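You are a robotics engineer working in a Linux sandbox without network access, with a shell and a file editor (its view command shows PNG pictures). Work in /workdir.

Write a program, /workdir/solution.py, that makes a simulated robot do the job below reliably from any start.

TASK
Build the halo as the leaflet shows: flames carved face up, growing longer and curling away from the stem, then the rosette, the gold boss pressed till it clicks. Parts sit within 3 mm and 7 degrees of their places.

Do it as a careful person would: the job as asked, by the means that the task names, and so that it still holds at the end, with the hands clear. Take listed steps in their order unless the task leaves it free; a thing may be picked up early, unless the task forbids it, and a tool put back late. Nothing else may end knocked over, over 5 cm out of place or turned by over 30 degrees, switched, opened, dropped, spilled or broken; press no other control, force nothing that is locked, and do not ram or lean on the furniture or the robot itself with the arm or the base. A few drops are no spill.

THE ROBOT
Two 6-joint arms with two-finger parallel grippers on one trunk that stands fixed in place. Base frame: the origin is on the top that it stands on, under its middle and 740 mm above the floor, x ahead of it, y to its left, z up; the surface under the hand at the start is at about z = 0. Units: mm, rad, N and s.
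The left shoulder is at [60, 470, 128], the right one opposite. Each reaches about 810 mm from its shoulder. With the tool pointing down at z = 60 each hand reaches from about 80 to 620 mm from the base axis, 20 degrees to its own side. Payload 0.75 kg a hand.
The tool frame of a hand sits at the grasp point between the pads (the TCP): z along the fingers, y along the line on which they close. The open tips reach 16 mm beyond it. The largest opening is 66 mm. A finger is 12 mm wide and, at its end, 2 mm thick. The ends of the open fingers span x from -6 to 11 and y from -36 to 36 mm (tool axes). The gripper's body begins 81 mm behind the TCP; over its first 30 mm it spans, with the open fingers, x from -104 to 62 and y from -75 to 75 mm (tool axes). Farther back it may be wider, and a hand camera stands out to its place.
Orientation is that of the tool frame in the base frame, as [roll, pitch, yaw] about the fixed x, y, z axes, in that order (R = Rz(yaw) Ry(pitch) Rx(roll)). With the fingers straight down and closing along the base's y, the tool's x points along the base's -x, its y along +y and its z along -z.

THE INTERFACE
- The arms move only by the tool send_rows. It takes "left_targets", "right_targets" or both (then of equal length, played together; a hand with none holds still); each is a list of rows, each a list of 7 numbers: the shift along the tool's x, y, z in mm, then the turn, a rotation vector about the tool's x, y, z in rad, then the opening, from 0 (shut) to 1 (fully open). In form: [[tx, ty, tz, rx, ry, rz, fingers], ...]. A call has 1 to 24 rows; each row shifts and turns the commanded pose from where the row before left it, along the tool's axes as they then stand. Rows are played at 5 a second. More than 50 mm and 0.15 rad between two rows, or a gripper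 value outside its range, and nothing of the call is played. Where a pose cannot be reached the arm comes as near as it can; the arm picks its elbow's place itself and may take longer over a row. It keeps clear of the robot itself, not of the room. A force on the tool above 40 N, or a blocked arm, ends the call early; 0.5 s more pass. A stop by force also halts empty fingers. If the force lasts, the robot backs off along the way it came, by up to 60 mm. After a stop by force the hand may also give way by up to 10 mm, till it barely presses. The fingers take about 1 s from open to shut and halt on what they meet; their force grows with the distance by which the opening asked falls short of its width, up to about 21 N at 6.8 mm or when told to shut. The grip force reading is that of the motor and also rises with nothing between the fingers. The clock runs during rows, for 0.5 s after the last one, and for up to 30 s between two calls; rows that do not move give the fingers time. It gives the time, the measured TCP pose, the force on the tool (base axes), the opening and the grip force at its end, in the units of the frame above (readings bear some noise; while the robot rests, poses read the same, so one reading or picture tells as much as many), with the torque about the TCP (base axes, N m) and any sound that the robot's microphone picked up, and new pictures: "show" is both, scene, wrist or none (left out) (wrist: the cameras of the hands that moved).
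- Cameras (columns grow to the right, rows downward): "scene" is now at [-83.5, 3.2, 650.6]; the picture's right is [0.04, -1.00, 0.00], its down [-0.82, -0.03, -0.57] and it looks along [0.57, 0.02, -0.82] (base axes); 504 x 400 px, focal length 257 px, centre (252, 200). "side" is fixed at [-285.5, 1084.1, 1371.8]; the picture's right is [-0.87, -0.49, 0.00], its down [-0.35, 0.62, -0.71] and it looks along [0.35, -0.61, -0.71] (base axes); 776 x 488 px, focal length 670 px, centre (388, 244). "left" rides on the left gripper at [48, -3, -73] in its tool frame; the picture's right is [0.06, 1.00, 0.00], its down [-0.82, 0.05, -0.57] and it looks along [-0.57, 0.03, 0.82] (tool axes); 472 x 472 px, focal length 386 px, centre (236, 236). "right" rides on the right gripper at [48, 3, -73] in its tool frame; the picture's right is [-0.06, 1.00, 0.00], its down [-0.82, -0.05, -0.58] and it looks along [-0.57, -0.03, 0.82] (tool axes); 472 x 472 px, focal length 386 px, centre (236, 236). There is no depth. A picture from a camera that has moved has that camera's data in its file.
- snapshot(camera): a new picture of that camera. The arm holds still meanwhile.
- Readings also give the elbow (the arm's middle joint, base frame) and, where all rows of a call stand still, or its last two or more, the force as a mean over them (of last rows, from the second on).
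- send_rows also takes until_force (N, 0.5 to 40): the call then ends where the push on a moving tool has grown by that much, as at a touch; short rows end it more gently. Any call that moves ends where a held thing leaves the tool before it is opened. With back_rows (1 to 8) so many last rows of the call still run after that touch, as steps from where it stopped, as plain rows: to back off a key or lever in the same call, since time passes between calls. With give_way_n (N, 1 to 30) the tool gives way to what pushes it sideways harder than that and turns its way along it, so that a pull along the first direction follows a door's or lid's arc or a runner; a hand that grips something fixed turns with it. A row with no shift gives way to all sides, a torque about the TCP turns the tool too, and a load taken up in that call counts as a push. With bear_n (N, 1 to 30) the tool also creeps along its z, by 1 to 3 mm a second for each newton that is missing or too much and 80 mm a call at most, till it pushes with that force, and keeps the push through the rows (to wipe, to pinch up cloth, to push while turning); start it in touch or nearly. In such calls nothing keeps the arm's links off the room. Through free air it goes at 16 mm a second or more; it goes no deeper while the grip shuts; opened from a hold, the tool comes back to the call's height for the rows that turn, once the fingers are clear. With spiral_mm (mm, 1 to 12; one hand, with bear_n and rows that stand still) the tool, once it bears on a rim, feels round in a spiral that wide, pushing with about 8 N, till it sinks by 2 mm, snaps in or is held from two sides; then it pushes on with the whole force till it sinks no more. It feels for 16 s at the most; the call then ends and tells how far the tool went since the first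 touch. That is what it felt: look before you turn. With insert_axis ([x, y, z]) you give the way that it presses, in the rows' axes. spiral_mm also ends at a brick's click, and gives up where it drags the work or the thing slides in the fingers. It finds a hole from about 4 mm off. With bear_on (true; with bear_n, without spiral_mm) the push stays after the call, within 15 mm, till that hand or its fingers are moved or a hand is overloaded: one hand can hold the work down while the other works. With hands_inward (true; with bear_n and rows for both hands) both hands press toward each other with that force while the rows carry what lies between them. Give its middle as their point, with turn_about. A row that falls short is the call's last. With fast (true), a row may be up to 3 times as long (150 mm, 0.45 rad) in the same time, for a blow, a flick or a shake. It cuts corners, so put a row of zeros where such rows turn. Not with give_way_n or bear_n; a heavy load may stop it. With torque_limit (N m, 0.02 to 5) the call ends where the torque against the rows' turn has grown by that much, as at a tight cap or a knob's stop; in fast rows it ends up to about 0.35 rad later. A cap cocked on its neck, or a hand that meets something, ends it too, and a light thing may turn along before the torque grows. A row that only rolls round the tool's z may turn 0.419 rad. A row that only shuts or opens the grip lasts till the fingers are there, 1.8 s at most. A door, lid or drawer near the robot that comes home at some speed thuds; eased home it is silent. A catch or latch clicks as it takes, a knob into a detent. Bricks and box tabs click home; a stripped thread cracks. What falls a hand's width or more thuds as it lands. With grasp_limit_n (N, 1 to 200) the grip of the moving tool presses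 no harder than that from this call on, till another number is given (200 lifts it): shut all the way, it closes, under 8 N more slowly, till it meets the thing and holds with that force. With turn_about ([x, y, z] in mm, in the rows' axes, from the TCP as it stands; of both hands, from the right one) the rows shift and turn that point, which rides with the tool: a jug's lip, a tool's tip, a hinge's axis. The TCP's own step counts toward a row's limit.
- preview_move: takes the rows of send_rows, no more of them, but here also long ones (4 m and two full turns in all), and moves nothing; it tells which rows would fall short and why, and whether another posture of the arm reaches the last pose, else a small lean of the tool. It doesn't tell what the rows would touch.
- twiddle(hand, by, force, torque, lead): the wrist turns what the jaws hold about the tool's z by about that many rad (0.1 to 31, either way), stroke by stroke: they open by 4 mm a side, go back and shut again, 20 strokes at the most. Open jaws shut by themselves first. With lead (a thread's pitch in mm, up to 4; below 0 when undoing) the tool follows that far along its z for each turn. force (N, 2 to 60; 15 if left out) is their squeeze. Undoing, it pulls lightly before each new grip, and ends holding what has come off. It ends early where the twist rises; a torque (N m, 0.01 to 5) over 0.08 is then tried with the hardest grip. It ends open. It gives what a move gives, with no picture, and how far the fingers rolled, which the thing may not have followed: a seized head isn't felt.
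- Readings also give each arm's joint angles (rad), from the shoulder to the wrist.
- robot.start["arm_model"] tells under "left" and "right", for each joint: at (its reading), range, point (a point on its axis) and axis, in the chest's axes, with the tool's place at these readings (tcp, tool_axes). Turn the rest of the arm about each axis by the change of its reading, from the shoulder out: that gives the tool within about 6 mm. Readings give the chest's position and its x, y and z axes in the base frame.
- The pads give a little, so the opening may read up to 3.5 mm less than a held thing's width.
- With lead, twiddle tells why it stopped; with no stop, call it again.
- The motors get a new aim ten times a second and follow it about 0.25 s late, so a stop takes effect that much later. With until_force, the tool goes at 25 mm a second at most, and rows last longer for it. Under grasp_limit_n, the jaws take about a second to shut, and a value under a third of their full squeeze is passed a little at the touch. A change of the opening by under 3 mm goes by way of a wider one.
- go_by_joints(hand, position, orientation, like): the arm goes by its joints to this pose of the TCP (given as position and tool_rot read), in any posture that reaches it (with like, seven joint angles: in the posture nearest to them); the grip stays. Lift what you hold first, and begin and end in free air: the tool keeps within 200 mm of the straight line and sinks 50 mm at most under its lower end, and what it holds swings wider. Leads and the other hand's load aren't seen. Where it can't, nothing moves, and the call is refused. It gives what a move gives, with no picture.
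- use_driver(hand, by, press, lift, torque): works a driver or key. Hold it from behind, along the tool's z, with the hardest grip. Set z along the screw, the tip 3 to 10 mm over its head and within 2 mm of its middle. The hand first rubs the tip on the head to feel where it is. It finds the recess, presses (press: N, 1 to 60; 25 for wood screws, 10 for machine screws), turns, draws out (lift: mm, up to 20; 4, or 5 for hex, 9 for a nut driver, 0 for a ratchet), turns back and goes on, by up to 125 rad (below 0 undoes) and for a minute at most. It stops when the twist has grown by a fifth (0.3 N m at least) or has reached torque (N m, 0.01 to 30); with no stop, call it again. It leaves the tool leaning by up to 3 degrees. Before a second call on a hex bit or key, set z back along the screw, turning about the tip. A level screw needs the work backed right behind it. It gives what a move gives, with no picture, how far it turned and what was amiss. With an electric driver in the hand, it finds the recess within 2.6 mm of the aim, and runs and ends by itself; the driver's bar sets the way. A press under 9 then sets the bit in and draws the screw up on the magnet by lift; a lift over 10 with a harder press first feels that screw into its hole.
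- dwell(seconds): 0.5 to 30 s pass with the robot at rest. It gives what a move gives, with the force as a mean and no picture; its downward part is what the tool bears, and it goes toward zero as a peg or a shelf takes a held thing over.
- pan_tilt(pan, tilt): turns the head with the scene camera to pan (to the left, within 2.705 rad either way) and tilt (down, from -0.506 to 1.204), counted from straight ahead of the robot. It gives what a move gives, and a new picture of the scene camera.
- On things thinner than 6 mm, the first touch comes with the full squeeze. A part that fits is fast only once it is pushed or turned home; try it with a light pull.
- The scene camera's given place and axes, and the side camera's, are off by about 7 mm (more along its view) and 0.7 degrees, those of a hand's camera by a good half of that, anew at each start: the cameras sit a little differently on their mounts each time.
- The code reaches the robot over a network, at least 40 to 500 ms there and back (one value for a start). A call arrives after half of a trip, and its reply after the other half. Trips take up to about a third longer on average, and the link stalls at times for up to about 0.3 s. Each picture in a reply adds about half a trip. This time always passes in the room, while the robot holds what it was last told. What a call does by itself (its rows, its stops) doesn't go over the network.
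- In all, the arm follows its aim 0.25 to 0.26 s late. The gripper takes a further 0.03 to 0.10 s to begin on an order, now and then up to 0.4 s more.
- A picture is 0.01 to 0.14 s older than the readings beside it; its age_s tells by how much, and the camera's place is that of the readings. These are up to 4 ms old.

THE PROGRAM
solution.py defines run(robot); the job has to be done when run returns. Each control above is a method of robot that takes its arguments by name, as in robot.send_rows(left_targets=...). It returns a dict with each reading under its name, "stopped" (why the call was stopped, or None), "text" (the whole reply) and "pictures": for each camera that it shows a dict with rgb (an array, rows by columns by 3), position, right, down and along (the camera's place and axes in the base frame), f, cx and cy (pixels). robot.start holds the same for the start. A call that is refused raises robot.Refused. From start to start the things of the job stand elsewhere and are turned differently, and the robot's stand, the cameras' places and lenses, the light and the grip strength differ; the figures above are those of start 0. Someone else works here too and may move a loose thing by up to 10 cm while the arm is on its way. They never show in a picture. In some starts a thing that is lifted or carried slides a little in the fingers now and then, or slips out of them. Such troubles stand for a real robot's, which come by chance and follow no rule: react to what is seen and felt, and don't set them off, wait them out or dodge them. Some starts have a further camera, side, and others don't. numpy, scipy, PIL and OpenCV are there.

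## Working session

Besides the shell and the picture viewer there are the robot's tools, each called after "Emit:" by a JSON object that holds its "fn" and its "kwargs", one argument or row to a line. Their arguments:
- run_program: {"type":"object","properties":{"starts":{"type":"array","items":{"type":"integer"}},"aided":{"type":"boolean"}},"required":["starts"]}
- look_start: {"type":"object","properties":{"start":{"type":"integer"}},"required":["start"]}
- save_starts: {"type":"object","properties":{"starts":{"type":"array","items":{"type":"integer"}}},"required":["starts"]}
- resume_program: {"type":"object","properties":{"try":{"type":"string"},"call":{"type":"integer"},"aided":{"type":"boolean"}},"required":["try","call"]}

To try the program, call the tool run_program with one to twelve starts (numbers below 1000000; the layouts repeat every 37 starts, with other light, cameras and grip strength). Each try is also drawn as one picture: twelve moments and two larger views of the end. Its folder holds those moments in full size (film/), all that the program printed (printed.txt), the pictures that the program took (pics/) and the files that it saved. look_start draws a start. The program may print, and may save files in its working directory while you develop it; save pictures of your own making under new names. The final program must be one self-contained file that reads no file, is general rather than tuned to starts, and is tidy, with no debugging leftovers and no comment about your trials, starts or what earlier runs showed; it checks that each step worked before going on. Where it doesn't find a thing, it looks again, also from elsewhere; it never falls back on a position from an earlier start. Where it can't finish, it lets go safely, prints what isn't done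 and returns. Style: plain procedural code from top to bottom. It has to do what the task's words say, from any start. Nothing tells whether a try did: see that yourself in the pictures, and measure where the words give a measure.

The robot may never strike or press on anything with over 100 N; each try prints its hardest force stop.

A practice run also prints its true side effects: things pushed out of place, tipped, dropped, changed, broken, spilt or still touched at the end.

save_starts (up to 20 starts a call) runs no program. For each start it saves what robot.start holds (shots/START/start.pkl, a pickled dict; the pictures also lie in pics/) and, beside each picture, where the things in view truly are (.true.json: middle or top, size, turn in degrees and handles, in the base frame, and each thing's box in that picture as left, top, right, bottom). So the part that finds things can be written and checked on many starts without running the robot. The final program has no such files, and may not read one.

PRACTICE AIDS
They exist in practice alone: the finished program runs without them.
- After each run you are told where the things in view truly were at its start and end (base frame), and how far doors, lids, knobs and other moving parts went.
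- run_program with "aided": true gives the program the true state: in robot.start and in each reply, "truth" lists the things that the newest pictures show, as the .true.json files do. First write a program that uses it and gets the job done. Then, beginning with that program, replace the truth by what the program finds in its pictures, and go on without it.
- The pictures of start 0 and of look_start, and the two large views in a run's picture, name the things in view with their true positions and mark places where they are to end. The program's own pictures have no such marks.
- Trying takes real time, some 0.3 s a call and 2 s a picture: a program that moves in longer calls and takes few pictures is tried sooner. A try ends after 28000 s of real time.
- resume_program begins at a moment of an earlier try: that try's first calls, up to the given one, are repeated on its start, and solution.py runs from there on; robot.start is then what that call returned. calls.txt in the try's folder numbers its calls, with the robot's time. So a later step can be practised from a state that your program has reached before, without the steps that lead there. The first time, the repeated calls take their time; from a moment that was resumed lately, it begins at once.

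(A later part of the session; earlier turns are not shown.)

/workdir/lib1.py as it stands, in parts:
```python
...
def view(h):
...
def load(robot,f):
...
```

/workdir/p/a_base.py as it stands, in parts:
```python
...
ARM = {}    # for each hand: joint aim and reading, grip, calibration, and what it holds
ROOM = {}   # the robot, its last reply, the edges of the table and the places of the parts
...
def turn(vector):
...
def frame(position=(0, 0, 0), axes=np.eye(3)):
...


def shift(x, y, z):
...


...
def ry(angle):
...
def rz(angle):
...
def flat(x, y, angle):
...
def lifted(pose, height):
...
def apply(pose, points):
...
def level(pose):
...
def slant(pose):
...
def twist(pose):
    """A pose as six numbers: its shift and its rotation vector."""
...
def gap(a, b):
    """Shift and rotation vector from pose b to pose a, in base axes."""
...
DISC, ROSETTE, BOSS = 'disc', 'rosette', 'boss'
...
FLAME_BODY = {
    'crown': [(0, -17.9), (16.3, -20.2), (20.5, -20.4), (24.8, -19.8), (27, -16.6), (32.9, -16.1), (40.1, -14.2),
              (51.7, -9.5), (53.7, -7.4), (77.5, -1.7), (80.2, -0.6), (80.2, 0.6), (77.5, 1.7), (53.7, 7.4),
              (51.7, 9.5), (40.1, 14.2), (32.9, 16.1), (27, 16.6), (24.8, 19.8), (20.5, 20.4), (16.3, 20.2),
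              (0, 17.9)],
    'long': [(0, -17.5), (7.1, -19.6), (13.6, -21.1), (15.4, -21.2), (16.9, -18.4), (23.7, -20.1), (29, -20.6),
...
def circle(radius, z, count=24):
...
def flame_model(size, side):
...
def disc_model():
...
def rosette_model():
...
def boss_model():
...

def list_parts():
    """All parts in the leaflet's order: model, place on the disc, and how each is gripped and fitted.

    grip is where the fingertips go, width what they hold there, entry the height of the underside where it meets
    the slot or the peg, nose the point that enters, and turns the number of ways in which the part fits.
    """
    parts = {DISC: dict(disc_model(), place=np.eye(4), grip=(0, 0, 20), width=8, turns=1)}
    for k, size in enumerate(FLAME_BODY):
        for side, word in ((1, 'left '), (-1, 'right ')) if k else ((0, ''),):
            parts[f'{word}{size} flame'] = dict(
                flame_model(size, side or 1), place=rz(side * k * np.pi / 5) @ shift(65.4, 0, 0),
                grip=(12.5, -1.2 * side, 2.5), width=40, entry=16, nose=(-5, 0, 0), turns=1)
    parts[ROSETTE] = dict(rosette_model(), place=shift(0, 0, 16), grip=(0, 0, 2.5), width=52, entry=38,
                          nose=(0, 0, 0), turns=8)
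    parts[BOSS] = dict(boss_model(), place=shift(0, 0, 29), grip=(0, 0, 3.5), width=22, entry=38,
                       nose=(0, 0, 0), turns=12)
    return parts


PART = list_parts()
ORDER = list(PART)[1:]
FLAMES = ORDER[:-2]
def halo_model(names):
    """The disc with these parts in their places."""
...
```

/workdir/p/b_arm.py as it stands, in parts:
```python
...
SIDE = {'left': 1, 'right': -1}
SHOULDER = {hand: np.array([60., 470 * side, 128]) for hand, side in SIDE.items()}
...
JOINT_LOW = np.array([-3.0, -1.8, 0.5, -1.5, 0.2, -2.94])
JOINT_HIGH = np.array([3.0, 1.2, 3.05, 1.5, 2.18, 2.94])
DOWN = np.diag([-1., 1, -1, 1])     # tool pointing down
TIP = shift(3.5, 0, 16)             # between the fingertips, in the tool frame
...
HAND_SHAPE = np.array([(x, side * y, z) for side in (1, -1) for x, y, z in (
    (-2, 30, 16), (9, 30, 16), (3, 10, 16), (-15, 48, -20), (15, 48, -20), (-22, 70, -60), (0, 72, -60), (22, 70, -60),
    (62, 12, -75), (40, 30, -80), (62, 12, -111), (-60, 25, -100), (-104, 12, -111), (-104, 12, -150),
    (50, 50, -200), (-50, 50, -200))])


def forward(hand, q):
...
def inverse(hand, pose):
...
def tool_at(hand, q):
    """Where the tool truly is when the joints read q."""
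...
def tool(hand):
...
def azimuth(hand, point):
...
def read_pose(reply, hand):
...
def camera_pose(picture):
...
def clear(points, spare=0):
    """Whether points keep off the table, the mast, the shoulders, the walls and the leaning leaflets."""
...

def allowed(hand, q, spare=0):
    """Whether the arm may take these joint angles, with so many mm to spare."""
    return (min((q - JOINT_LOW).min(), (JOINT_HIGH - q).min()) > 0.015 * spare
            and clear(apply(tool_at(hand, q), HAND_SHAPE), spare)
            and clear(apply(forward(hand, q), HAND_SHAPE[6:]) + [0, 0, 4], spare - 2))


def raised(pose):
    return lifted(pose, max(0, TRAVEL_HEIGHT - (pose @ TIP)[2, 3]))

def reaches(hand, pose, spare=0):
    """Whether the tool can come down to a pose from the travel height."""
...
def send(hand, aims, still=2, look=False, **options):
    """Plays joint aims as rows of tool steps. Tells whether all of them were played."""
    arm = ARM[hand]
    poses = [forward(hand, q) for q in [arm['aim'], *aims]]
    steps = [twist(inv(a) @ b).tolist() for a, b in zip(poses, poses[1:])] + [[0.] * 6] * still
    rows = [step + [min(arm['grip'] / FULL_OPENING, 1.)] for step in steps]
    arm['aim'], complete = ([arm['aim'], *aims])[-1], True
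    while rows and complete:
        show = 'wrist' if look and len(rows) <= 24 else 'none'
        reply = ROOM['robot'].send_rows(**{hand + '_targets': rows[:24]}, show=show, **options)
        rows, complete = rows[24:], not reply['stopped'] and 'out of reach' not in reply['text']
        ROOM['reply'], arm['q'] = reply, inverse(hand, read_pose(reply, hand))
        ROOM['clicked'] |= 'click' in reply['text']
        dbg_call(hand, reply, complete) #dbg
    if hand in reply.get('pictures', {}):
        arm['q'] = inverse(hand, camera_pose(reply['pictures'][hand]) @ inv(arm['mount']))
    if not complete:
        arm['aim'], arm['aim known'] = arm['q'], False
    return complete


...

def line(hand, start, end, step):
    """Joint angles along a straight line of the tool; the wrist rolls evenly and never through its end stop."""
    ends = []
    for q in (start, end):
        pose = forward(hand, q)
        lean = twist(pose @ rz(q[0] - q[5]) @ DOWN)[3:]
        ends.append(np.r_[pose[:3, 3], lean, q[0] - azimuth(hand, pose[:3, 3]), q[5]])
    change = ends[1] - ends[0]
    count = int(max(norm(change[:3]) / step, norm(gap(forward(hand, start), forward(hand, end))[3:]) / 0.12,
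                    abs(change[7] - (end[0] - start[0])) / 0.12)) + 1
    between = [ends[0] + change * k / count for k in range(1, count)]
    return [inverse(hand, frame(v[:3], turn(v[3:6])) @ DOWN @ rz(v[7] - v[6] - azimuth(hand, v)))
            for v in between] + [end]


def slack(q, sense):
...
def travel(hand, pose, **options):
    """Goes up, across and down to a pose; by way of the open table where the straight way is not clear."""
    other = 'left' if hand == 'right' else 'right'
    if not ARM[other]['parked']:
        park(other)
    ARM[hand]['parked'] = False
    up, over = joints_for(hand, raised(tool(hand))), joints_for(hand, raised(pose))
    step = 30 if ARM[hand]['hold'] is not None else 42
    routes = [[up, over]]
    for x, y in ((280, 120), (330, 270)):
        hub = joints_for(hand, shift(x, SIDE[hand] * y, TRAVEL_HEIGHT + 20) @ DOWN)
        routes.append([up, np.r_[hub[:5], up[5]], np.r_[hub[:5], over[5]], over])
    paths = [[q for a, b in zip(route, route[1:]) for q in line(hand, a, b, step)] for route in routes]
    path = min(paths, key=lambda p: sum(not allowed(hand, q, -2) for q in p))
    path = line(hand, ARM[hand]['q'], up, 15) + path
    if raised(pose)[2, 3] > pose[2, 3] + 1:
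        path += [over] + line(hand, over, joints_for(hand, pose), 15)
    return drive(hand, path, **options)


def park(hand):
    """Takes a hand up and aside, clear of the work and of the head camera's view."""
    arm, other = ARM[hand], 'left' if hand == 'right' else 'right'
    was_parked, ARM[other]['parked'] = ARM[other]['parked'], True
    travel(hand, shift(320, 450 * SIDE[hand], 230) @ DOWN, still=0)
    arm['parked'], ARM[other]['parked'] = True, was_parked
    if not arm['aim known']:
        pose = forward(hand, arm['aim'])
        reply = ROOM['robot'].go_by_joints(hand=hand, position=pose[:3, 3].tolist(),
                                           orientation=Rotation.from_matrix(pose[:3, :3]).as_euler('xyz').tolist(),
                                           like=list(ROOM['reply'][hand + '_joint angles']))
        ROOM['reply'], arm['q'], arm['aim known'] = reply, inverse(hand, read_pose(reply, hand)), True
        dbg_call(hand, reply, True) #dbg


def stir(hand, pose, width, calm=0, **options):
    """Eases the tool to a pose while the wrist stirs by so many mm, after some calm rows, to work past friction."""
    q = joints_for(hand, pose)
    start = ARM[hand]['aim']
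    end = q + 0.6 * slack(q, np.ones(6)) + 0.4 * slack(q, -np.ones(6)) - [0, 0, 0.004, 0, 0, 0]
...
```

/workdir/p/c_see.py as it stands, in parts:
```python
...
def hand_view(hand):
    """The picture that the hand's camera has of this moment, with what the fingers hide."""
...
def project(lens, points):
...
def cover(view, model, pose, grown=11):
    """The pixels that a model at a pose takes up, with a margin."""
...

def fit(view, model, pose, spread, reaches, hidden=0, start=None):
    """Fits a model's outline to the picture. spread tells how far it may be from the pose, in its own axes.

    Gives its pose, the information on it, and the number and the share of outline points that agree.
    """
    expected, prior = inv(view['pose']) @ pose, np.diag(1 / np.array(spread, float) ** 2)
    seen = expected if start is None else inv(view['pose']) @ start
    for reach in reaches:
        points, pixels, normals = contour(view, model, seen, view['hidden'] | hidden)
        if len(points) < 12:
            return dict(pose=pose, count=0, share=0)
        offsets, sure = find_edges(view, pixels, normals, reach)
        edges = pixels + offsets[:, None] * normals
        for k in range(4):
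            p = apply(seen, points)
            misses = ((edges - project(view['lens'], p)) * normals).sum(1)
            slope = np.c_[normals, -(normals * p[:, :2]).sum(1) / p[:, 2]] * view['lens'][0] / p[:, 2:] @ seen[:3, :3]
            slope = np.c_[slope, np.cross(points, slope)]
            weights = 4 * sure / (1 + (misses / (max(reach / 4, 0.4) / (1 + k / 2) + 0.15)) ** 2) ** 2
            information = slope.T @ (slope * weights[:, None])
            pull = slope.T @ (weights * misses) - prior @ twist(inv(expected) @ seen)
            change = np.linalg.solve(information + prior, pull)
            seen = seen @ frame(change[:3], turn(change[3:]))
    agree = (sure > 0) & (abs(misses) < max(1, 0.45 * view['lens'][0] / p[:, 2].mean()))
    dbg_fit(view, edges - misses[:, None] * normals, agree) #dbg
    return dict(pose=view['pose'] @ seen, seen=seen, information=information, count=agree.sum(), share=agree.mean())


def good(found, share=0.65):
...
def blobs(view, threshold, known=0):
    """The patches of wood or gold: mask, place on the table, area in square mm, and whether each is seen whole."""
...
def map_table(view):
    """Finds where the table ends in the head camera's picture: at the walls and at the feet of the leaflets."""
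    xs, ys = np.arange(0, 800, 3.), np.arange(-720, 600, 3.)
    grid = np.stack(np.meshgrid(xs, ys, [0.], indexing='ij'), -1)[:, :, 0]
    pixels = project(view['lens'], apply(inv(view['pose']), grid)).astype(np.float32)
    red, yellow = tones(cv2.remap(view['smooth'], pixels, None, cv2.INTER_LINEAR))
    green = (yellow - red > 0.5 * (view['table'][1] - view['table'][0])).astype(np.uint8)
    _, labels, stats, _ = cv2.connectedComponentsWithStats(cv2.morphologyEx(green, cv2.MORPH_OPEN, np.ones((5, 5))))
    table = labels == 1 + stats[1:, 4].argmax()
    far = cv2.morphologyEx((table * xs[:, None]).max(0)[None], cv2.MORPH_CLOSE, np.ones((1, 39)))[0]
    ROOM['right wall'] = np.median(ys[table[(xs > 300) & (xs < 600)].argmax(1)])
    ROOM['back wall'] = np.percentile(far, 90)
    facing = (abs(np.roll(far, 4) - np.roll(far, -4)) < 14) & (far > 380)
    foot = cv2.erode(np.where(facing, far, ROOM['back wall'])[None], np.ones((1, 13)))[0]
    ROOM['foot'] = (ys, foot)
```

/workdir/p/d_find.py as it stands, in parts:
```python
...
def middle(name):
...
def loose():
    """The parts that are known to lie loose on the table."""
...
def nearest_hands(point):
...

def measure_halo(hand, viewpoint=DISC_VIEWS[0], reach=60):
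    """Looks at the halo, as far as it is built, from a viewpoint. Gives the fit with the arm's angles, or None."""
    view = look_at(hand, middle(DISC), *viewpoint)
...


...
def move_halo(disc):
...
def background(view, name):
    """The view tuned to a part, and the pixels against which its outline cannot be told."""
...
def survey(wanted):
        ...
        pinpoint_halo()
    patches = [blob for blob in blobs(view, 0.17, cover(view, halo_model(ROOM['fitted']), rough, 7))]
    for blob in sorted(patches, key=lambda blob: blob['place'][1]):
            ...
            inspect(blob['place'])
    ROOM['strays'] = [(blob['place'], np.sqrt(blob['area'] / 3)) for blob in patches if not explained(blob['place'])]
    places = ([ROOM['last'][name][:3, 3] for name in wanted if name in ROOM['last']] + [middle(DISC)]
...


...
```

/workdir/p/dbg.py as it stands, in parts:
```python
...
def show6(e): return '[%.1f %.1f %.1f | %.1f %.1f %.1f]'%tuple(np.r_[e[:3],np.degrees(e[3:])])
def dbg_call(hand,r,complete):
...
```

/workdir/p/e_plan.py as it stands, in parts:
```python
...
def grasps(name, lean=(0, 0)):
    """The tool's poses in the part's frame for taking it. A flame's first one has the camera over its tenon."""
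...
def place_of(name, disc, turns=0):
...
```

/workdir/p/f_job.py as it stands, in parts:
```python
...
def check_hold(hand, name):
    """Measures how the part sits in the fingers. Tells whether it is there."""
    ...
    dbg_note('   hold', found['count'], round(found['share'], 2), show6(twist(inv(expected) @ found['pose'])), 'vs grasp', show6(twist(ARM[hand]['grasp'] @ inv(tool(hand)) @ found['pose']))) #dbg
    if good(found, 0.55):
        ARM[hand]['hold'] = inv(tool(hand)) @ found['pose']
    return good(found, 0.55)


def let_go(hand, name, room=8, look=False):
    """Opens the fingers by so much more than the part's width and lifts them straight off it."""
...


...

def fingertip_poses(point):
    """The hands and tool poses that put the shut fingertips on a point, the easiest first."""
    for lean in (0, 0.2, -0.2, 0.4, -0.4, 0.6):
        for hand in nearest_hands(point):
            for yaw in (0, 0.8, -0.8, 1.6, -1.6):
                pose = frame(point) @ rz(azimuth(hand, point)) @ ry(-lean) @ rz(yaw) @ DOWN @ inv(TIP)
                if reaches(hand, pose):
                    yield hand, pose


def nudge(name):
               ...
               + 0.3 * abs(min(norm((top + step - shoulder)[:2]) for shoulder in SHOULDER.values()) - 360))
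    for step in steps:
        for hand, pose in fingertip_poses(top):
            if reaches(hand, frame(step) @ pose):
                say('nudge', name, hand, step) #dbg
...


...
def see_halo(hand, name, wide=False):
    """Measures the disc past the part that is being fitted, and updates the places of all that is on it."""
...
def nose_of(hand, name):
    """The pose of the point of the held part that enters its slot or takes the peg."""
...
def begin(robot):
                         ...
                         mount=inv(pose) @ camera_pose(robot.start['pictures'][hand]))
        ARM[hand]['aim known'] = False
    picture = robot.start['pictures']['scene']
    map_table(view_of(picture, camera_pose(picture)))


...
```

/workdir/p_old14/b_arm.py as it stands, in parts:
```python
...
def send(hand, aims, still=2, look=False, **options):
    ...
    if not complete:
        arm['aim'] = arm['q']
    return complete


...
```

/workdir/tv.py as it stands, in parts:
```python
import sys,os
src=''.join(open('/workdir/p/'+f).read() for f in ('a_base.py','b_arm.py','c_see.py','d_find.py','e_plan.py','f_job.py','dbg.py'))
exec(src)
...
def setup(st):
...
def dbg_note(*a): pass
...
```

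Emit:
{"fn": "run_program", "kwargs": {
  "starts": [24],
  "aided": true
}}

```text
start 24: the program ran to its end; ended at 756 s after 244 calls; force stops 0; side effects: none; picture: runs/024_start24/film.png
truly, at the start (base frame, mm): halo disc middle [230.0, -18.0, 19.0], turned -52.0 degrees; crown flame middle [264.0, -248.0, 8.0], turned -145.0 degrees; left long flame middle [179.0, 311.0, 8.0], turned -88.0 degrees; right long flame middle [434.0, -301.0, 8.0], turned -78.0 degrees; left medium flame middle [370.0, 272.0, 8.0], turned -138.0 degrees; right medium flame middle [183.0, 173.0, 8.0], turned -24.0 degrees; left short flame middle [338.0, -360.0, 8.0], turned 126.0 degrees; right short flame middle [278.0, 296.0, 8.0], turned -149.0 degrees; left tiny flame middle [401.0, 91.0, 8.0], turned 60.0 degrees; right tiny flame middle [453.0, -149.0, 8.0], turned 11.0 degrees; lotus rosette middle [432.0, -51.0, 7.0], turned 134.0 degrees; gold boss middle [302.0, 144.0, 9.0], turned -9.0 degrees; lantern roof middle [365.0, 545.0, 32.0], turned -90.0 degrees; bud finial middle [240.0, 450.0, 21.0], turned -90.0 degrees; battery candle middle [240.0, 650.0, 31.0], turned -90.0 degrees; lantern leaflet middle [618.0, 790.0, 133.0], turned -90.0 degrees
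truly, at the end (base frame, mm): halo disc middle [230.0, -18.0, 19.0], turned -52.0 degrees; crown flame middle [264.0, -248.0, 8.0], turned -145.0 degrees; left long flame middle [179.0, 311.0, 8.0], turned -88.0 degrees; right long flame middle [434.0, -301.0, 8.0], turned -78.0 degrees; left medium flame middle [370.0, 272.0, 8.0], turned -138.0 degrees; right medium flame middle [183.0, 173.0, 8.0], turned -24.0 degrees; left short flame middle [338.0, -360.0, 8.0], turned 126.0 degrees; right short flame middle [278.0, 296.0, 8.0], turned -149.0 degrees; left tiny flame middle [401.0, 91.0, 8.0], turned 60.0 degrees; right tiny flame middle [453.0, -149.0, 8.0], turned 11.0 degrees; lotus rosette middle [432.0, -51.0, 7.0], turned 134.0 degrees; gold boss middle [302.0, 144.0, 9.0], turned -9.0 degrees; bud finial middle [240.0, 450.0, 21.0], turned -90.0 degrees; lantern roof middle [365.0, 545.0, 32.0], turned -90.0 degrees; battery candle middle [240.0, 650.0, 31.0], turned -90.0 degrees; halo leaflet middle [602.0, 73.0, 133.0], turned -90.0 degrees
time: 756.3
left_position: [316.1, 450.6, 228.9]
left_tool_rot: [3.14, -0.002, -3.137]
left_wrist_force: [-0.3, 0.2, -0.4]
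left_mean force: [0.02, -0.04, 0.35]
left_torque: [0.0, -0.01, 0.02]
left_opening: 66.0
left_grip_force: 0.1
left_joint angles: [0.075, -0.335, 0.0, 1.915, 0.0, 1.566, 0.08]
left_elbow: [17.6, 470.3, 429.6]
right_position: [226.2, -2.2, 107.7]
right_tool_rot: [3.098, 0.017, -3.122]
right_wrist_force: [-3.7, -11.9, -1.8]
right_mean force: [-4.53, -12.13, -2.13]
right_torque: [0.18, -0.13, 0.02]
right_opening: 65.8
right_grip_force: 0.1
right_joint angles: [1.229, 0.487, 0.0, 1.279, 0.0, 1.33, 1.208]
right_elbow: [123.0, -289.0, 365.6]
right joints allow a turn about the tool's z of: [1.745, -4.189]
chest position: [-0.1, -0.2, 127.9]
chest axes: [[1.0, 0.0, 0.0], [0.0, 1.0, 0.0], [0.0, 0.0, 1.0]]
head pan, tilt: [-0.07, 1.122]
```

```bash
cd /workdir && grep "RES\|STOP" runs/024_start24/log.txt; cat runs/024_start24/printed.txt | cut -c1-200
```

```text
## 13 RES first [0.1 -0.3 -0.8 | 0.1 -0.0 -0.0] [0.2 0.7 0.9 | 0.1 0.1 0.1]
## 46 RES stir [-2.3 -1.0 -2.4 | 0.7 0.1 -0.0] [0.6 0.7 0.8 | 0.1 0.0 0.1]
## 79 RES stir [-4.2 -2.7 -4.3 | 1.0 0.3 0.1] [0.5 0.5 0.3 | 0.2 0.1 0.2]
## 112 RES rounded [-4.0 -2.6 -7.2 | 0.8 -0.2 -0.0] [0.7 0.7 6.1 | 0.6 0.2 0.2]
## 145 RES rounded [-4.3 -2.9 -7.4 | 1.0 -1.0 -0.1] [0.7 0.7 5.9 | 0.6 0.3 0.2]
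## 178 RES empty [-4.2 -2.9 -6.9 | 1.0 -1.0 -0.2] [0.4 0.8 5.7 | 0.6 0.3 0.3]
## 211 RES far [-4.6 -2.8 -7.2 | 1.3 -0.5 1.3] [0.5 0.7 6.3 | 0.6 0.2 0.1]
## 244 RES far rounded [-4.6 -1.9 -4.7 | 2.4 -1.0 1.3] [0.7 0.2 3.7 | 0.3 0.2 0.1]
time: 756.3
left_position: [316.1, 450.6, 228.9]
left_tool_rot: [3.14, -0.002, -3.137]
left_wrist_force: [-0.3, 0.2, -0.4]
left_mean force: [0.02, -0.04, 0.35]
left_torque: [0.0, -0.01, 0.02]
left_opening: 66.0
left_grip_force: 0.1
left_joint angles: [0.075, -0.335, 0.0, 1.915, 0.0, 1.566, 0.08]
left_elbow: [17.6, 470.3, 429.6]
right_position: [226.2, -2.2, 107.7]
right_tool_rot: [3.098, 0.017, -3.122]
right_wrist_force: [-3.7, -11.9, -1.8]
right_mean force: [-4.53, -12.13, -2.13]
right_torque: [0.18, -0.13, 0.02]
right_opening: 65.8
right_grip_force: 0.1
right_joint angles: [1.229, 0.487, 0.0, 1.279, 0.0, 1.33, 1.208]
right_elbow: [123.0, -289.0, 365.6]
right joints allow a turn about the tool's z of: [1.745, -4.189]
chest position: [-0.1, -0.2, 127.9]
chest axes: [[1.0, 0.0, 0.0], [0.0, 1.0, 0.0], [0.0, 0.0, 1.0]]
head pan, tilt: [-0.07, 1.122]
```

```bash
cd /workdir && awk '$1>=70 && $1<=79 || $1>=104 && $1<=112 {print; getline; print}' runs/024_start24/log.txt | cut -c1-190; ls runs/024_start24
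```

```text
70 r t221 [222.8  -1.   88.2] F [1.7, 5.6, 1.1] op 65.8    
71 r t224 [221.8  -1.6  89.3] F [1.4, 5.2, 1.0] op 65.8    
72 r t226 [251.2  -2.3 109.4] F [-6.0, -14.3, -3.9] op 65.8    
    miss [-5.3 -2.3 -4.6 | 1.0 0.3 0.1] dq [  2.9 -28.5  63.9  11.5 -49.6   0.1] lead [ -4.9  20.5 -74.9 -11.6  52.6  -4.1] run [ -57   54 -174  -10  132  -59]
73 r t228 [222.8  -2.5  89.3] F [5.0, 15.3, -0.2] op 65.8    
    miss [-3.7 -2.5 -4.7 | 1.1 0.4 -0.0] dq [ -0.4 -23.5  55.5  13.5 -48.   -2.4] lead [  2.9 -10.8 -52.  -14.5  40.    6.4] run [ 52  -6  63 -10 -42  55]
74 r t230 [192.8  -2.9 108.9] F [1.6, 2.1, -4.7] op 65.8    
    miss [-3.7 -2.9 -5.1 | 0.8 0.4 -0.2] dq [  0.9 -20.7  51.3  10.7 -41.6   2.9] lead [  1.6 -12.4 -62.3 -12.2  44.6   1.1] run [ 57 -22 -44 -13  84  59]
75 r t232 [221.9  -2.8  89.7] F [-5.0, -12.2, -2.0] op 65.8    
    miss [-4.6 -2.8 -4.3 | 0.9 0.3 0.3] dq [  2.1 -23.   53.3  11.2 -42.9  -4.6] lead [ -4.1  15.3 -64.3 -12.2  44.7   0.6] run [-58  67 -61 -10   4 -60]
76 r t234 [222.9  26.  111.2] F [-4.9, -15.0, -3.3] op 65.8    
    miss [-3.6 -4.0 -2.8 | 1.2 0.2 0.1] dq [  0.2 -41.3  81.5   9.5 -58.8  -1.9] lead [  2.3  32.7 -92.5  -9.7  61.8   5. ] run [  17  136 -316   -9  192   23]
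77 r t236 [221.6  -1.5  89.4] F [4.2, 15.9, 0.5] op 65.8    
    miss [-4.9 -1.5 -4.6 | 1.2 0.1 0.3] dq [  4.3 -24.3  56.5   9.5 -51.8  -3.1] lead [ -5.4 -10.5 -53.  -10.5  43.8  -0.1] run [-18 -72 181  -9 -90 -16]
78 r t238 [221.5 -32.8 108.8] F [4.7, 12.0, -0.9] op 65.8    
    miss [-5.0 -2.8 -5.2 | 1.0 0.2 0.5] dq [  3.5 -23.8  55.5   9.4 -46.9  -7. ] lead [ -4.4  -8.7 -52.   -9.6  49.9   3.7] run [-24 -91  66  -8  45 -17]
79 r t240 [222.6  -2.8  90.2] F [-2.2, -9.7, -1.2] op 65.8    
    miss [-3.9 -2.8 -3.8 | 0.8 0.3 -0.1] dq [  1.4 -21.4  48.9   9.5 -38.6   1.3] lead [  0.4  13.7 -59.9 -11.   41.6   1.6] run [  17  139 -178   -9   53   27]
104 r t332 [222.6  -1.2  90.4] F [0.0, 0.2, -0.9] op 65.8    
105 r t333 [251.4  -2.8 109.6] F [-5.6, -12.9, -2.5] op 65.8    
106 r t336 [223.1  -3.2  76.3] F [5.3, 16.1, -0.8] op 65.8    
    miss [-3.4 -3.2 -17.7 | -0.2 0.1 -0.1] dq [  4.    0.3  59.5   0.7 -55.8   5.5] lead [ -1.5  -9.  -56.   -1.8  49.   -1.5] run [ 49   1  47  -1 -25  51]
107 r t337 [191.7  -2.8 108.4] F [0.6, 1.1, -6.4] op 65.8    
    miss [-4.8 -2.8 -5.6 | 0.7 -0.3 -0.1] dq [  8.4 -23.2  56.9  -1.4 -47.2  10.2] lead [ -5.9  -9.5 -67.9   0.2  50.2  -6.2] run [ 53 -45 -49   0  91  52]
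108 r t340 [222.1  -2.2  90.6] F [-3.9, -12.0, -2.3] op 65.8    
    miss [-4.4 -2.2 -3.4 | 0.9 -0.3 0.2] dq [  7.  -24.6  52.8  -0.4 -45.    3.5] lead [ -9.   16.8 -63.8  -0.7  47.4  -7.5] run [-66  69 -67   0  10 -67]
109 r t342 [223.4  27.  111.1] F [-5.1, -15.2, -3.6] op 65.8    
    miss [-3.1 -3.0 -2.9 | 0.9 -0.5 -0.3] dq [  5.2 -35.6  72.   -3.7 -54.   10.9] lead [ -4.1  27.  -83.    2.6  57.   -6.9] run [  10  138 -316    0  194   15]
110 r t344 [221.6  -1.1  90.1] F [4.8, 16.0, 1.2] op 65.8    
    miss [-4.9 -1.1 -3.9 | 1.3 -0.5 -0.1] dq [  8.9 -27.3  59.2  -1.1 -56.2  10.6] lead [ -9.7  -7.5 -55.7   2.4  48.2 -13.1] run [-23 -78 191   3 -95 -28]
111 r t345 [220.2 -33.1 108.5] F [3.1, 9.8, -1.1] op 65.8    
    miss [-6.3 -3.1 -5.5 | 1.0 -0.4 0.2] dq [ 10.3 -28.9  64.5  -0.3 -54.5   7.7] lead [-11.1  -3.6 -61.    1.7  57.5 -10.5] run [-29 -88  63   0  49 -30]
112 r t348 [223.2  -2.9  90.2] F [-4.2, -13.0, -2.5] op 65.8    
    miss [-3.3 -2.9 -3.8 | 1.1 -0.2 -0.2] dq [  2.7 -26.9  58.2   3.5 -49.8   5.6] lead [ -0.6  19.2 -69.2  -2.1  52.8  -2.1] run [  10  144 -187    0   61   13]
calls.txt
film
film.png
log.txt
pics
printed.txt
solution.py
```

```bash
cd /workdir && python3 - <<'E'
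import re
def sub(f,a,b,n=1):
    s=open('p/'+f).read();assert s.count(a)>=1,(f,a);assert n==0 or s.count(a)==n,(f,a,s.count(a));open('p/'+f,'w').write(s.replace(a,b))
def fn(f,name,new):
    s=open('p/'+f).read();m=re.search(r'^def '+name+r'\(.*?(?=^\n\n\S|^\n\n#|\Z)',s,re.S|re.M);assert m,name
    open('p/'+f,'w').write(s[:m.start()]+new.strip('\n')+'\n'+s[m.end():])
open('ed.py','w').write('''import re
def sub(f,a,b,n=1):
    s=open('/workdir/p/'+f).read();assert s.count(a)>=1,(f,a);assert n==0 or s.count(a)==n,(f,a,s.count(a));open('/workdir/p/'+f,'w').write(s.replace(a,b))
def fn(f,name,new):
    s=open('/workdir/p/'+f).read();m=re.search(r'^def '+name+r'\\(.*?(?=^\\n\\n\\S|\\Z)',s,re.S|re.M);assert m,name
    open('/workdir/p/'+f,'w').write(s[:m.start()]+new.strip('\\n')+'\\n'+s[m.end():])
''')
# ---- parts
fn('a_base.py','list_parts','''
def list_parts():
    """All parts in the leaflet's order: model, place on the disc, and how each is gripped and fitted.

    grip is where the fingertips go, width what they hold there, and hinge the point about which the part may tip
    between them. nose is the point that enters, entry how far above its place it meets the slot or the peg, and
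    turns the number of ways in which the part fits.
    """
    parts = {DISC: dict(disc_model(), place=np.eye(4), grip=(0, 0, 20), width=8, turns=1)}
    for k, size in enumerate(FLAME_BODY):
        widest = min(FLAME_BODY[size], key=lambda corner: corner[1] + 0.2 * abs(corner[0] - 12))
        for side, word in ((1, 'left '), (-1, 'right ')) if k else ((0, ''),):
            parts[f'{word}{size} flame'] = dict(
                flame_model(size, side or 1), place=rz(side * k * np.pi / 5) @ shift(65.4, 0, 0),
                grip=(12.5, -1.2 * side, 2.5), width=40, hinge=(widest[0], 0, 4.5), nose=(-5, 0, 0), entry=16, turns=1)
    parts[ROSETTE] = dict(rosette_model(), place=shift(0, 0, 16), grip=(0, 0, 2.5), width=52, hinge=(0, 0, 4.5),
                          nose=(0, 0, 0), entry=22, turns=8)
    parts[BOSS] = dict(boss_model(), place=shift(0, 0, 29), grip=(0, 0, 3.5), width=22, hinge=(0, 0, 5.5),
                       nose=(0, 0, 0), entry=9, turns=12)
    return parts
''')
# ---- arm
fn('b_arm.py','allowed','''
def allowed(hand, q, spare=0):
    """Whether the arm may take these joint angles, with so many mm to spare."""
    elbow = apply(frame(SHOULDER[hand]) @ rz(q[0]) @ ry(q[1]), ELBOW_SHAPE)
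    return (min((q - JOINT_LOW).min(), (JOINT_HIGH - q).min()) > 0.015 * spare
            and elbow[:, 1].min() - ROOM['right wall'] > spare
            and clear(apply(tool_at(hand, q), HAND_SHAPE), spare)
            and clear(apply(forward(hand, q), HAND_SHAPE[6:]) + [0, 0, 4], spare - 2))
''')
sub('b_arm.py','''    (50, 50, -200), (-50, 50, -200))])
''','''    (50, 50, -200), (-50, 50, -200))])
ELBOW_SHAPE = [(-18, -42, 315), (-18, 42, 315)]     # the back corners of the upper arm
''')
sub('b_arm.py',"arm['aim'], arm['aim known'] = arm['q'], False","arm['aim'] = arm['q']")
fn('b_arm.py','line','''
def line(hand, start, end, step):
    """Joint angles for a sweep of the tool about the shoulder; the wrist rolls evenly, never through its end stop."""
    ends = []
    for q in (start, end):
        pose = forward(hand, q)
        bearing, radius = azimuth(hand, pose[:3, 3]), norm((pose[:3, 3] - SHOULDER[hand])[:2])
        lean = twist(pose @ rz(q[0] - q[5]) @ DOWN)[3:]
        ends.append(np.r_[bearing, radius, pose[2, 3], lean, q[5] - q[0]])
    change, apart = ends[1] - ends[0], gap(forward(hand, start), forward(hand, end))
    count = int(max(norm(apart[:3]) / step, norm(apart[3:]) / 0.12, abs(change[6]) / 0.12)) + 1
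    between = [ends[0] + change * k / count for k in range(1, count)]
    return [inverse(hand, frame(apply(flat(*SHOULDER[hand][:2], v[0]), (v[1], 0, v[2])), turn(v[3:6]))
                    @ DOWN @ rz(v[6])) for v in between] + [end]
''')
sub('b_arm.py','''    ARM[hand]['parked'] = False
    up, over''','''    if ARM[hand]['parked']:
        renew_aim(hand)
    ARM[hand]['parked'] = False
    up, over''')
fn('b_arm.py','park','''
def park(hand):
    """Takes a hand up and aside, clear of the work and of the head camera's view."""
    other = 'left' if hand == 'right' else 'right'
    was_parked, ARM[other]['parked'] = ARM[other]['parked'], True
    travel(hand, shift(320, 450 * SIDE[hand], 230) @ DOWN, still=0)
    ARM[hand]['parked'], ARM[other]['parked'] = True, was_parked


def renew_aim(hand):
    """Tells the arm its aim outright: stops reset it, and steps that are added up let it drift."""
    arm = ARM[hand]
    pose = forward(hand, arm['aim'])
    reply = ROOM['robot'].go_by_joints(hand=hand, position=pose[:3, 3].tolist(),
                                       orientation=Rotation.from_matrix(pose[:3, :3]).as_euler('xyz').tolist(),
                                       like=list(ROOM['reply'][hand + '_joint angles']))
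    ROOM['reply'], arm['q'] = reply, inverse(hand, read_pose(reply, hand))
    dbg_call(hand, reply, True) #dbg
''')
sub('f_job.py',"        ARM[hand]['aim known'] = False\n","")
# ---- seeing
sub('c_see.py','''def fit(view, model, pose, spread, reaches, hidden=0, start=None):
    """Fits a model's outline to the picture. spread tells how far it may be from the pose, in its own axes.

    Gives its pose, the information on it, and the number and the share of outline points that agree.
    """
    expected, prior = inv(view['pose']) @ pose, np.diag(1 / np.array(spread, float) ** 2)
''','''def fit(view, model, pose, spread, reaches, hidden=0, start=None, about=(0, 0, 0)):
    """Fits a model's outline to the picture. spread tells how far it may be from the pose, about a point of its own.

    Gives its pose, the information on it, and the number and the share of outline points that agree.
    """
    expected, prior = inv(view['pose']) @ pose, np.diag(1 / np.array(spread, float) ** 2)
    there, back = frame(about), inv(frame(about))
''')
sub('c_see.py',"np.cross(points, slope)]","np.cross(points - about, slope)]")
sub('c_see.py',"twist(inv(expected) @ seen)","twist(back @ inv(expected) @ seen @ there)")
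sub('c_see.py',"seen = seen @ frame(change[:3], turn(change[3:]))","seen = seen @ there @ frame(change[:3], turn(change[3:])) @ back")
sub('c_see.py',"np.median(ys[table[(xs > 300) & (xs < 600)].argmax(1)])","np.percentile(ys[table[(xs > 200) & (xs < 640)].argmax(1)], 20)")
sub('c_see.py','''    facing = (abs(np.roll(far, 4) - np.roll(far, -4)) < 14) & (far > 380)
''','''    facing = ((abs(np.roll(far, 4) - np.roll(far, -4)) < 14) & (far > 380)).astype(np.uint8)
    facing = cv2.morphologyEx(facing[None], cv2.MORPH_OPEN, np.ones((1, 21)))[0]
''')
sub('d_find.py','''def measure_halo(''','''def calibrate_head(view, patches):
    """Corrects the head camera's pose, so that the patches it sees fall on the parts that the hands have measured."""
    pairs = [(blob['place'], middle(name)) for blob in patches for name in loose()
             if norm(blob['place'] - middle(name)) < 30 and 0.75 < blob['area'] / PART[name]['area'] < 2.4]
    if len(pairs) < 6:
        return
    seen, measured = np.moveaxis(pairs, 1, 0)
    pixels, spread = project(view['lens'], apply(inv(view['pose']), seen)), np.repeat([8, 0.012], 3)

    def misfit(x):
        pose = view['pose'] @ frame(x[:3], turn(x[3:]))
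        return np.r_[x / spread, (project(view['lens'], apply(inv(pose), measured)) - pixels).ravel()]

    x = least_squares(misfit, np.zeros(6), x_scale=spread, loss='soft_l1').x
    ROOM['head error'] = view['pose'] @ frame(x[:3], turn(x[3:])) @ inv(view['pose']) @ ROOM['head error']
    dbg_note('   head cal', len(pairs), show6(x), misfit(np.zeros(6))[6:].std().round(2), misfit(x)[6:].std().round(2), 'wall', ROOM['right wall'], ROOM['back wall'], [int(np.interp(y, *ROOM['foot'])) for y in range(-300, 400, 50)]) #dbg


def measure_halo(''')
sub('d_find.py','''    ROOM['strays'] = [(blob''','''    calibrate_head(view, patches)
    ROOM['strays'] = [(blob''')
sub('d_find.py',"patches = [blob for blob in blobs(view, 0.17, cover(view, halo_model(ROOM['fitted']), rough, 7))]","patches = blobs(view, 0.17, cover(view, halo_model(ROOM['fitted']), rough, 7))")
E
python3 - <<'E'
from tv import *
for n in FLAMES: print(n,PART[n]['hinge'])
E
```

```text
crown flame (16.3, 0, 4.5)
left long flame (13.6, 0, 4.5)
right long flame (13.6, 0, 4.5)
left medium flame (12.5, 0, 4.5)
right medium flame (12.5, 0, 4.5)
left short flame (10.1, 0, 4.5)
right short flame (10.1, 0, 4.5)
left tiny flame (7.5, 0, 4.5)
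right tiny flame (7.5, 0, 4.5)
```

```bash
cd /workdir && python3 - <<'E'
from ed import *
sub('a_base.py',"        widest = min(FLAME_BODY[size], key=lambda corner: corner[1] + 0.2 * abs(corner[0] - 12))\n","        widest = 0.245 * max(FLAME_BODY[size])[0]\n")
sub('a_base.py',"hinge=(widest[0], 0, 4.5)","hinge=(widest, 0, 4.5)")
sub('f_job.py','''def let_go(''','''def check_tipping(hand, name, before):
    """Measures how the held part has tipped since its hold was this one; it may be half hidden by now."""
    (view, hidden), part = background(hand_view(hand), name), PART[name]
    spread = (0.06, 0.06, 0.06, 0.01, 0.1, 0.02)
    found = fit(view, part, tool(hand) @ before, spread, (16, 12, 8, 5, 3, 2, 2), hidden,
                tool(hand) @ ARM[hand]['hold'], part['hinge'])
    dbg_note('   tipping', found['count'], round(found['share'], 2), 'vs grasp', show6(twist(ARM[hand]['grasp'] @ inv(tool(hand)) @ found['pose']))) #dbg
    if good(found, 0.7):
        ARM[hand]['hold'] = inv(tool(hand)) @ found['pose']
    return good(found, 0.7)


def let_go(''')
fn('f_job.py','fingertip_poses','''
def fingertip_poses(point):
    """The hands and tool poses that put the shut fingertips on a point, the easiest first."""
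    for lean in [(0, 0, 0)] + [way for size in (0.2, 0.4, 0.6) for way in circle(size, 0, 8)]:
        for hand in nearest_hands(point):
            for yaw in (0, 0.8, -0.8, 1.6, -1.6):
                pose = frame(point, turn(lean)) @ rz(azimuth(hand, point) + yaw) @ DOWN @ inv(TIP)
                if reaches(hand, pose, 2):
                    yield hand, pose
''')
sub('f_job.py','''    for step in steps:
        for hand, pose in fingertip_poses(top):
''','''    poses = list(fingertip_poses(top))
    for step in steps:
        for hand, pose in poses:
''')
sub('f_job.py','''    if good(found, 0.55):
        move_halo(level(found['pose']))
    return good(found, 0.55)
''','''    lying = good(found, 0.55) and abs(found['pose'][2, 3]) < 4 and slant(found['pose']) < 0.03
    if lying:
        move_halo(lifted(level(found['pose']), found['pose'][2, 3]))
    return lying
''')
E
cat > t13.py <<'E'
# offline: anchored hold fits on the pictures of a run
from tv import *
import json,glob,re
from PIL import Image
import tv
d=sys.argv[1];s,v=setup(int(d.split('start')[1]))
def dn(*a): print(*a)
L=open(d+'/log.txt').read().split('\n')
files={h:sorted(glob.glob(d+f'/pics/*{h}.json'))[1:] for h in SIDE};cnt=dict(left=0,right=0);pic={}
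for l in L:
    m=re.match(r'(\d+) ([lr]) t\d+ .* op ([\d.]+) P ',l)
    if m:
        h='left' if m[2]=='l' else 'right';pic[int(m[1])]=(h,files[h][cnt[h]],float(m[3]));cnt[h]+=1
states=sorted(glob.glob(d+'/state*.pkl'))
ins=[(int(m[1]),m[2],m[3]) for m in (re.match(r'## (\d+) insert (.*) (left|right)$',l) for l in L) if m]
ev=[int(l.split()[1]) for l in L if l.startswith('## ')]
for n,name,hand in ins:
    a,r,_=pickle.load(open([f for f in states if int(f[-7:-4])<=n][-1],'rb'));ARM.update(a);ROOM.update(r)
    end=min([e for e in ev if e>n]+[9999]);ks=[k for k in pic if n<k<=end]
    if len(ks)<2: continue
    print(n,name);A=ARM[hand];A['grasp']=grasps(name)[0];A['hold']=inv(A['grasp'])
    for i,k in enumerate(ks):
        j=json.load(open(pic[k][1]));j['rgb']=np.array(Image.open(pic[k][1][:-4]+'png').convert('RGB'))
        ROOM['reply']={'pictures':{hand:j},hand+'_opening':pic[k][2]};A['q']=inverse(hand,camera_pose(j)@inv(A['mount']))
        if i==0: check_hold(hand,name);check_hold(hand,name);before=A['hold'];ok=see_halo(hand,name,True)
        else: ok=check_tipping(hand,name,before);see_halo(hand,name)
        off=twist(inv(place_of(name,ROOM['at'][DISC])@frame(PART[name]['nose']))@nose_of(hand,name))
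        print('  ',k,ok,'off',show6(off),'G',show6(twist(A['grasp']@A['hold'])),'hz %.1f'%ROOM['at'][DISC][2,3])
E
python3 t13.py runs/022_start5
```

```text
78 crown flame
   79 True off [1.7 -1.8 63.1 | -0.8 0.8 0.6] G [0.8 0.7 2.0 | -1.0 0.5 0.4] hz -0.9
   82 True off [0.9 -3.6 22.1 | -0.7 0.2 0.0] G [0.8 0.7 2.0 | -0.9 0.7 0.4] hz -1.2
   83 True off [-0.2 -3.0 15.5 | -1.5 5.4 0.2] G [0.5 0.5 3.7 | -1.1 5.4 1.0] hz -1.2
   84 True off [0.8 -2.6 16.4 | -3.1 13.0 2.2] G [0.5 -0.3 8.5 | -0.8 19.1 3.5] hz -1.1
98 crown flame
   99 True off [-0.2 -0.1 61.4 | -0.7 0.6 0.3] G [0.7 0.8 1.5 | -0.8 0.5 0.1] hz -1.1
   102 True off [1.1 -3.3 22.2 | -0.5 -0.6 0.5] G [0.7 0.8 1.2 | -0.6 -0.3 0.4] hz -1.2
   103 True off [-1.0 -2.1 14.9 | -1.1 0.4 -0.0] G [0.7 0.8 1.3 | -0.6 0.1 0.4] hz -1.2
   104 True off [0.4 -1.7 15.9 | -1.8 12.5 1.3] G [0.2 0.3 5.9 | -0.9 13.3 1.7] hz -1.3
   105 True off [0.8 -0.7 14.5 | -2.5 10.6 2.0] G [0.7 -0.3 9.9 | -1.2 24.5 3.4] hz -1.2
119 crown flame
   120 True off [1.5 2.1 60.8 | 1.5 0.5 0.0] G [-0.5 1.6 1.7 | 1.1 0.4 -0.2] hz -1.0
   123 True off [1.1 -0.5 20.8 | 1.3 -0.4 -0.1] G [-0.4 1.5 1.6 | 0.6 0.1 -0.1] hz -1.2
   124 True off [1.2 0.1 13.6 | 1.9 -0.6 1.3] G [-0.5 1.6 1.8 | 0.8 0.6 -0.2] hz -1.1
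   125 True off [0.6 0.2 3.2 | 0.9 2.1 -0.1] G [-0.7 1.7 3.0 | 1.1 4.1 -0.4] hz -1.4
   126 True off [1.2 0.1 0.1 | -0.6 -0.9 0.1] G [-0.8 1.7 3.3 | 1.1 5.0 -0.6] hz -1.1
136 left long flame
   138 True off [1.2 -0.3 59.3 | 0.7 0.5 0.0] G [0.5 1.2 1.3 | 0.7 0.2 0.6] hz -0.4
   141 True off [-0.3 0.2 21.7 | 0.6 -1.0 0.2] G [0.6 1.2 1.0 | 0.7 -0.8 0.7] hz -0.0
   142 True off [-2.8 1.8 15.4 | 1.2 0.8 0.6] G [0.5 1.1 1.4 | 0.7 0.6 1.1] hz -0.1
   143 True off [-2.0 -1.6 16.3 | -1.1 2.0 0.1] G [0.4 1.1 1.5 | 0.5 1.0 1.2] hz -0.1
   144 True off [0.3 1.5 15.9 | -0.5 3.4 0.3] G [0.2 0.9 2.2 | 0.3 3.4 1.9] hz -0.0
   145 True off [1.1 -0.7 15.0 | -0.6 9.7 1.5] G [-0.0 0.4 4.8 | 0.4 12.1 3.6] hz -0.0
   146 True off [0.8 -0.2 9.2 | -0.6 2.2 0.2] G [-0.0 0.3 5.2 | 0.5 13.7 3.7] hz 0.2
   147 True off [0.8 -0.0 5.6 | 0.1 0.7 -0.5] G [-0.0 0.3 5.3 | 0.5 13.7 3.7] hz 0.1
   148 True off [0.6 1.4 4.5 | 0.6 0.2 0.4] G [-0.0 0.3 5.3 | 0.5 13.7 3.7] hz 0.1
   149 True off [0.8 -0.1 4.3 | 0.4 0.5 0.6] G [-0.1 0.3 5.3 | 0.5 13.8 3.7] hz -0.0
   150 True off [1.1 -0.1 4.1 | 0.4 0.2 0.9] G [-0.0 0.3 5.3 | 0.5 13.8 3.7] hz -0.1
165 right long flame
   167 True off [-0.3 -0.5 58.6 | -0.1 -0.0 -1.4] G [1.4 1.2 0.3 | -0.2 -0.6 -0.9] hz -1.5
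   170 True off [0.2 -0.2 20.4 | -0.2 0.4 -0.2] G [1.4 1.2 0.4 | -0.2 -0.5 -1.1] hz -1.5
   171 True off [0.3 0.2 10.9 | -0.4 0.6 -0.1] G [1.3 1.4 0.7 | -0.2 0.6 -1.5] hz -1.6
   172 True off [0.6 0.2 4.8 | -0.4 -0.3 0.4] G [1.3 1.4 0.7 | -0.4 0.5 -1.6] hz -1.5
   173 True off [0.3 0.4 5.5 | 1.2 0.1 0.8] G [1.3 1.4 0.7 | -0.5 0.6 -1.7] hz -1.5
   174 True off [0.1 0.5 5.1 | 1.8 0.7 0.5] G [1.3 1.5 0.8 | -0.4 1.0 -2.0] hz -1.4
196 left medium flame
   198 True off [0.9 -0.9 59.4 | 0.1 0.9 -0.3] G [1.7 1.4 1.7 | 0.3 0.4 -0.3] hz 0.2
   201 True off [-1.6 -1.4 19.1 | 0.6 0.8 -0.2] G [1.7 1.3 1.9 | 0.7 1.2 0.2] hz 0.5
   202 True off [0.1 -0.1 4.3 | 0.4 -0.1 0.1] G [1.6 1.2 2.2 | 0.2 2.5 0.5] hz 0.4
   203 True off [1.1 0.1 2.3 | 0.6 -2.0 0.9] G [1.5 1.1 2.3 | 0.3 3.3 1.0] hz 0.4
   204 True off [0.8 -0.1 2.1 | -0.6 -1.4 0.7] G [1.5 1.1 2.4 | 0.2 3.4 1.0] hz 0.2
   205 True off [0.8 -0.1 2.1 | -0.6 -1.3 0.8] G [1.5 1.0 2.4 | 0.2 3.4 1.1] hz 0.3
225 right medium flame
   227 True off [-1.1 -1.7 60.4 | -0.0 0.9 0.0] G [-0.1 0.9 1.5 | -0.1 0.2 0.2] hz -0.8
   230 True off [1.2 -1.1 24.2 | -0.2 0.0 -0.0] G [-0.2 0.9 1.6 | -0.1 0.3 0.2] hz -0.8
   231 True off [0.1 0.0 11.8 | -0.4 -0.2 -0.3] G [-0.1 0.9 1.5 | -0.5 0.1 0.1] hz -0.9
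   232 True off [0.0 0.0 9.6 | -0.2 -0.5 0.3] G [-0.1 0.9 1.5 | -0.4 0.1 0.1] hz -1.0
   233 True off [0.3 -0.1 6.7 | 0.2 -0.4 0.4] G [-0.1 0.8 1.5 | -0.3 0.0 0.2] hz -0.7
   234 True off [-0.0 -0.1 5.1 | 0.1 -0.1 0.2] G [-0.1 0.8 1.5 | -0.2 0.1 0.2] hz -1.0
   235 True off [0.1 -0.0 2.4 | 0.1 -0.0 0.1] G [-0.1 0.9 1.5 | -0.2 0.1 0.1] hz -0.9
   236 True off [0.0 0.1 -0.2 | 1.1 0.0 0.3] G [-0.1 0.9 1.5 | -0.2 -0.1 0.1] hz -0.9
245 left short flame
   246 True off [2.6 -1.3 59.1 | 0.1 0.7 0.3] G [-0.9 1.3 2.0 | 0.1 1.2 -0.2] hz 0.1
   249 True off [0.4 -1.9 18.9 | -0.2 -0.1 -0.3] G [-0.9 1.4 2.0 | -0.2 1.1 -0.4] hz -0.0
   250 True off [-4.5 -0.9 15.3 | 0.1 2.0 0.6] G [-0.9 1.4 2.0 | -0.3 1.1 -0.4] hz -0.4
   251 True off [-0.1 -1.1 14.8 | 0.6 0.7 0.1] G [-0.9 1.4 2.1 | -0.1 1.5 -0.4] hz -0.2
   252 True off [0.1 -0.1 12.7 | 0.0 0.6 -0.0] G [-0.9 1.4 2.1 | -0.2 1.4 -0.4] hz -0.6
   253 True off [-0.1 -0.2 10.3 | 0.1 0.9 -0.5] G [-0.9 1.4 2.1 | -0.3 1.5 -0.4] hz -0.7
   254 True off [0.1 -0.1 6.5 | 0.3 0.4 -0.1] G [-0.9 1.3 2.1 | -0.3 1.5 -0.3] hz -0.7
   255 True off [0.6 0.1 1.9 | 0.6 -0.4 -0.4] G [-0.9 1.3 2.1 | -0.1 1.4 -0.2] hz -0.5
   256 True off [0.2 -0.1 -0.8 | 0.1 0.6 -0.1] G [-0.8 1.3 1.9 | -0.0 0.4 -0.2] hz -0.4
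   257 True off [0.3 -0.0 -0.7 | 0.1 0.7 0.3] G [-0.8 1.3 1.8 | -0.1 0.1 -0.2] hz -0.4
   258 True off [0.3 -0.0 -0.7 | 0.1 0.6 0.2] G [-0.8 1.3 1.8 | -0.0 -0.1 -0.2] hz -0.3
279 right short flame
   280 True off [4.0 2.8 56.7 | 0.7 1.0 -0.6] G [3.2 1.2 0.6 | 0.4 1.1 0.0] hz -0.1
   283 True off [-0.2 0.1 19.2 | -0.2 0.4 -0.1] G [3.3 1.1 0.7 | 0.5 1.4 0.2] hz -0.4
   284 True off [-1.1 -1.4 15.4 | -1.5 -0.3 -1.2] G [3.2 1.1 0.7 | 0.6 1.5 0.1] hz -0.3
   285 True off [-2.1 -0.3 15.2 | -2.0 4.9 -4.0] G [2.9 1.6 1.8 | 0.6 7.1 -2.4] hz -0.1
   286 True off [-0.1 0.8 14.3 | -1.1 1.4 -1.5] G [2.9 1.6 1.9 | 0.5 7.6 -2.5] hz -0.0
   287 True off [0.7 -0.6 13.0 | -2.3 -0.9 -1.0] G [2.9 1.6 1.9 | 0.5 7.7 -2.5] hz -0.1
   288 True off [0.8 -0.1 11.0 | -3.0 -0.6 -0.4] G [2.9 1.6 2.0 | 0.5 7.8 -2.4] hz -0.0
   289 True off [0.9 0.0 8.9 | -2.4 -0.6 -1.1] G [2.8 1.7 1.9 | 0.6 7.8 -2.5] hz -0.1
```

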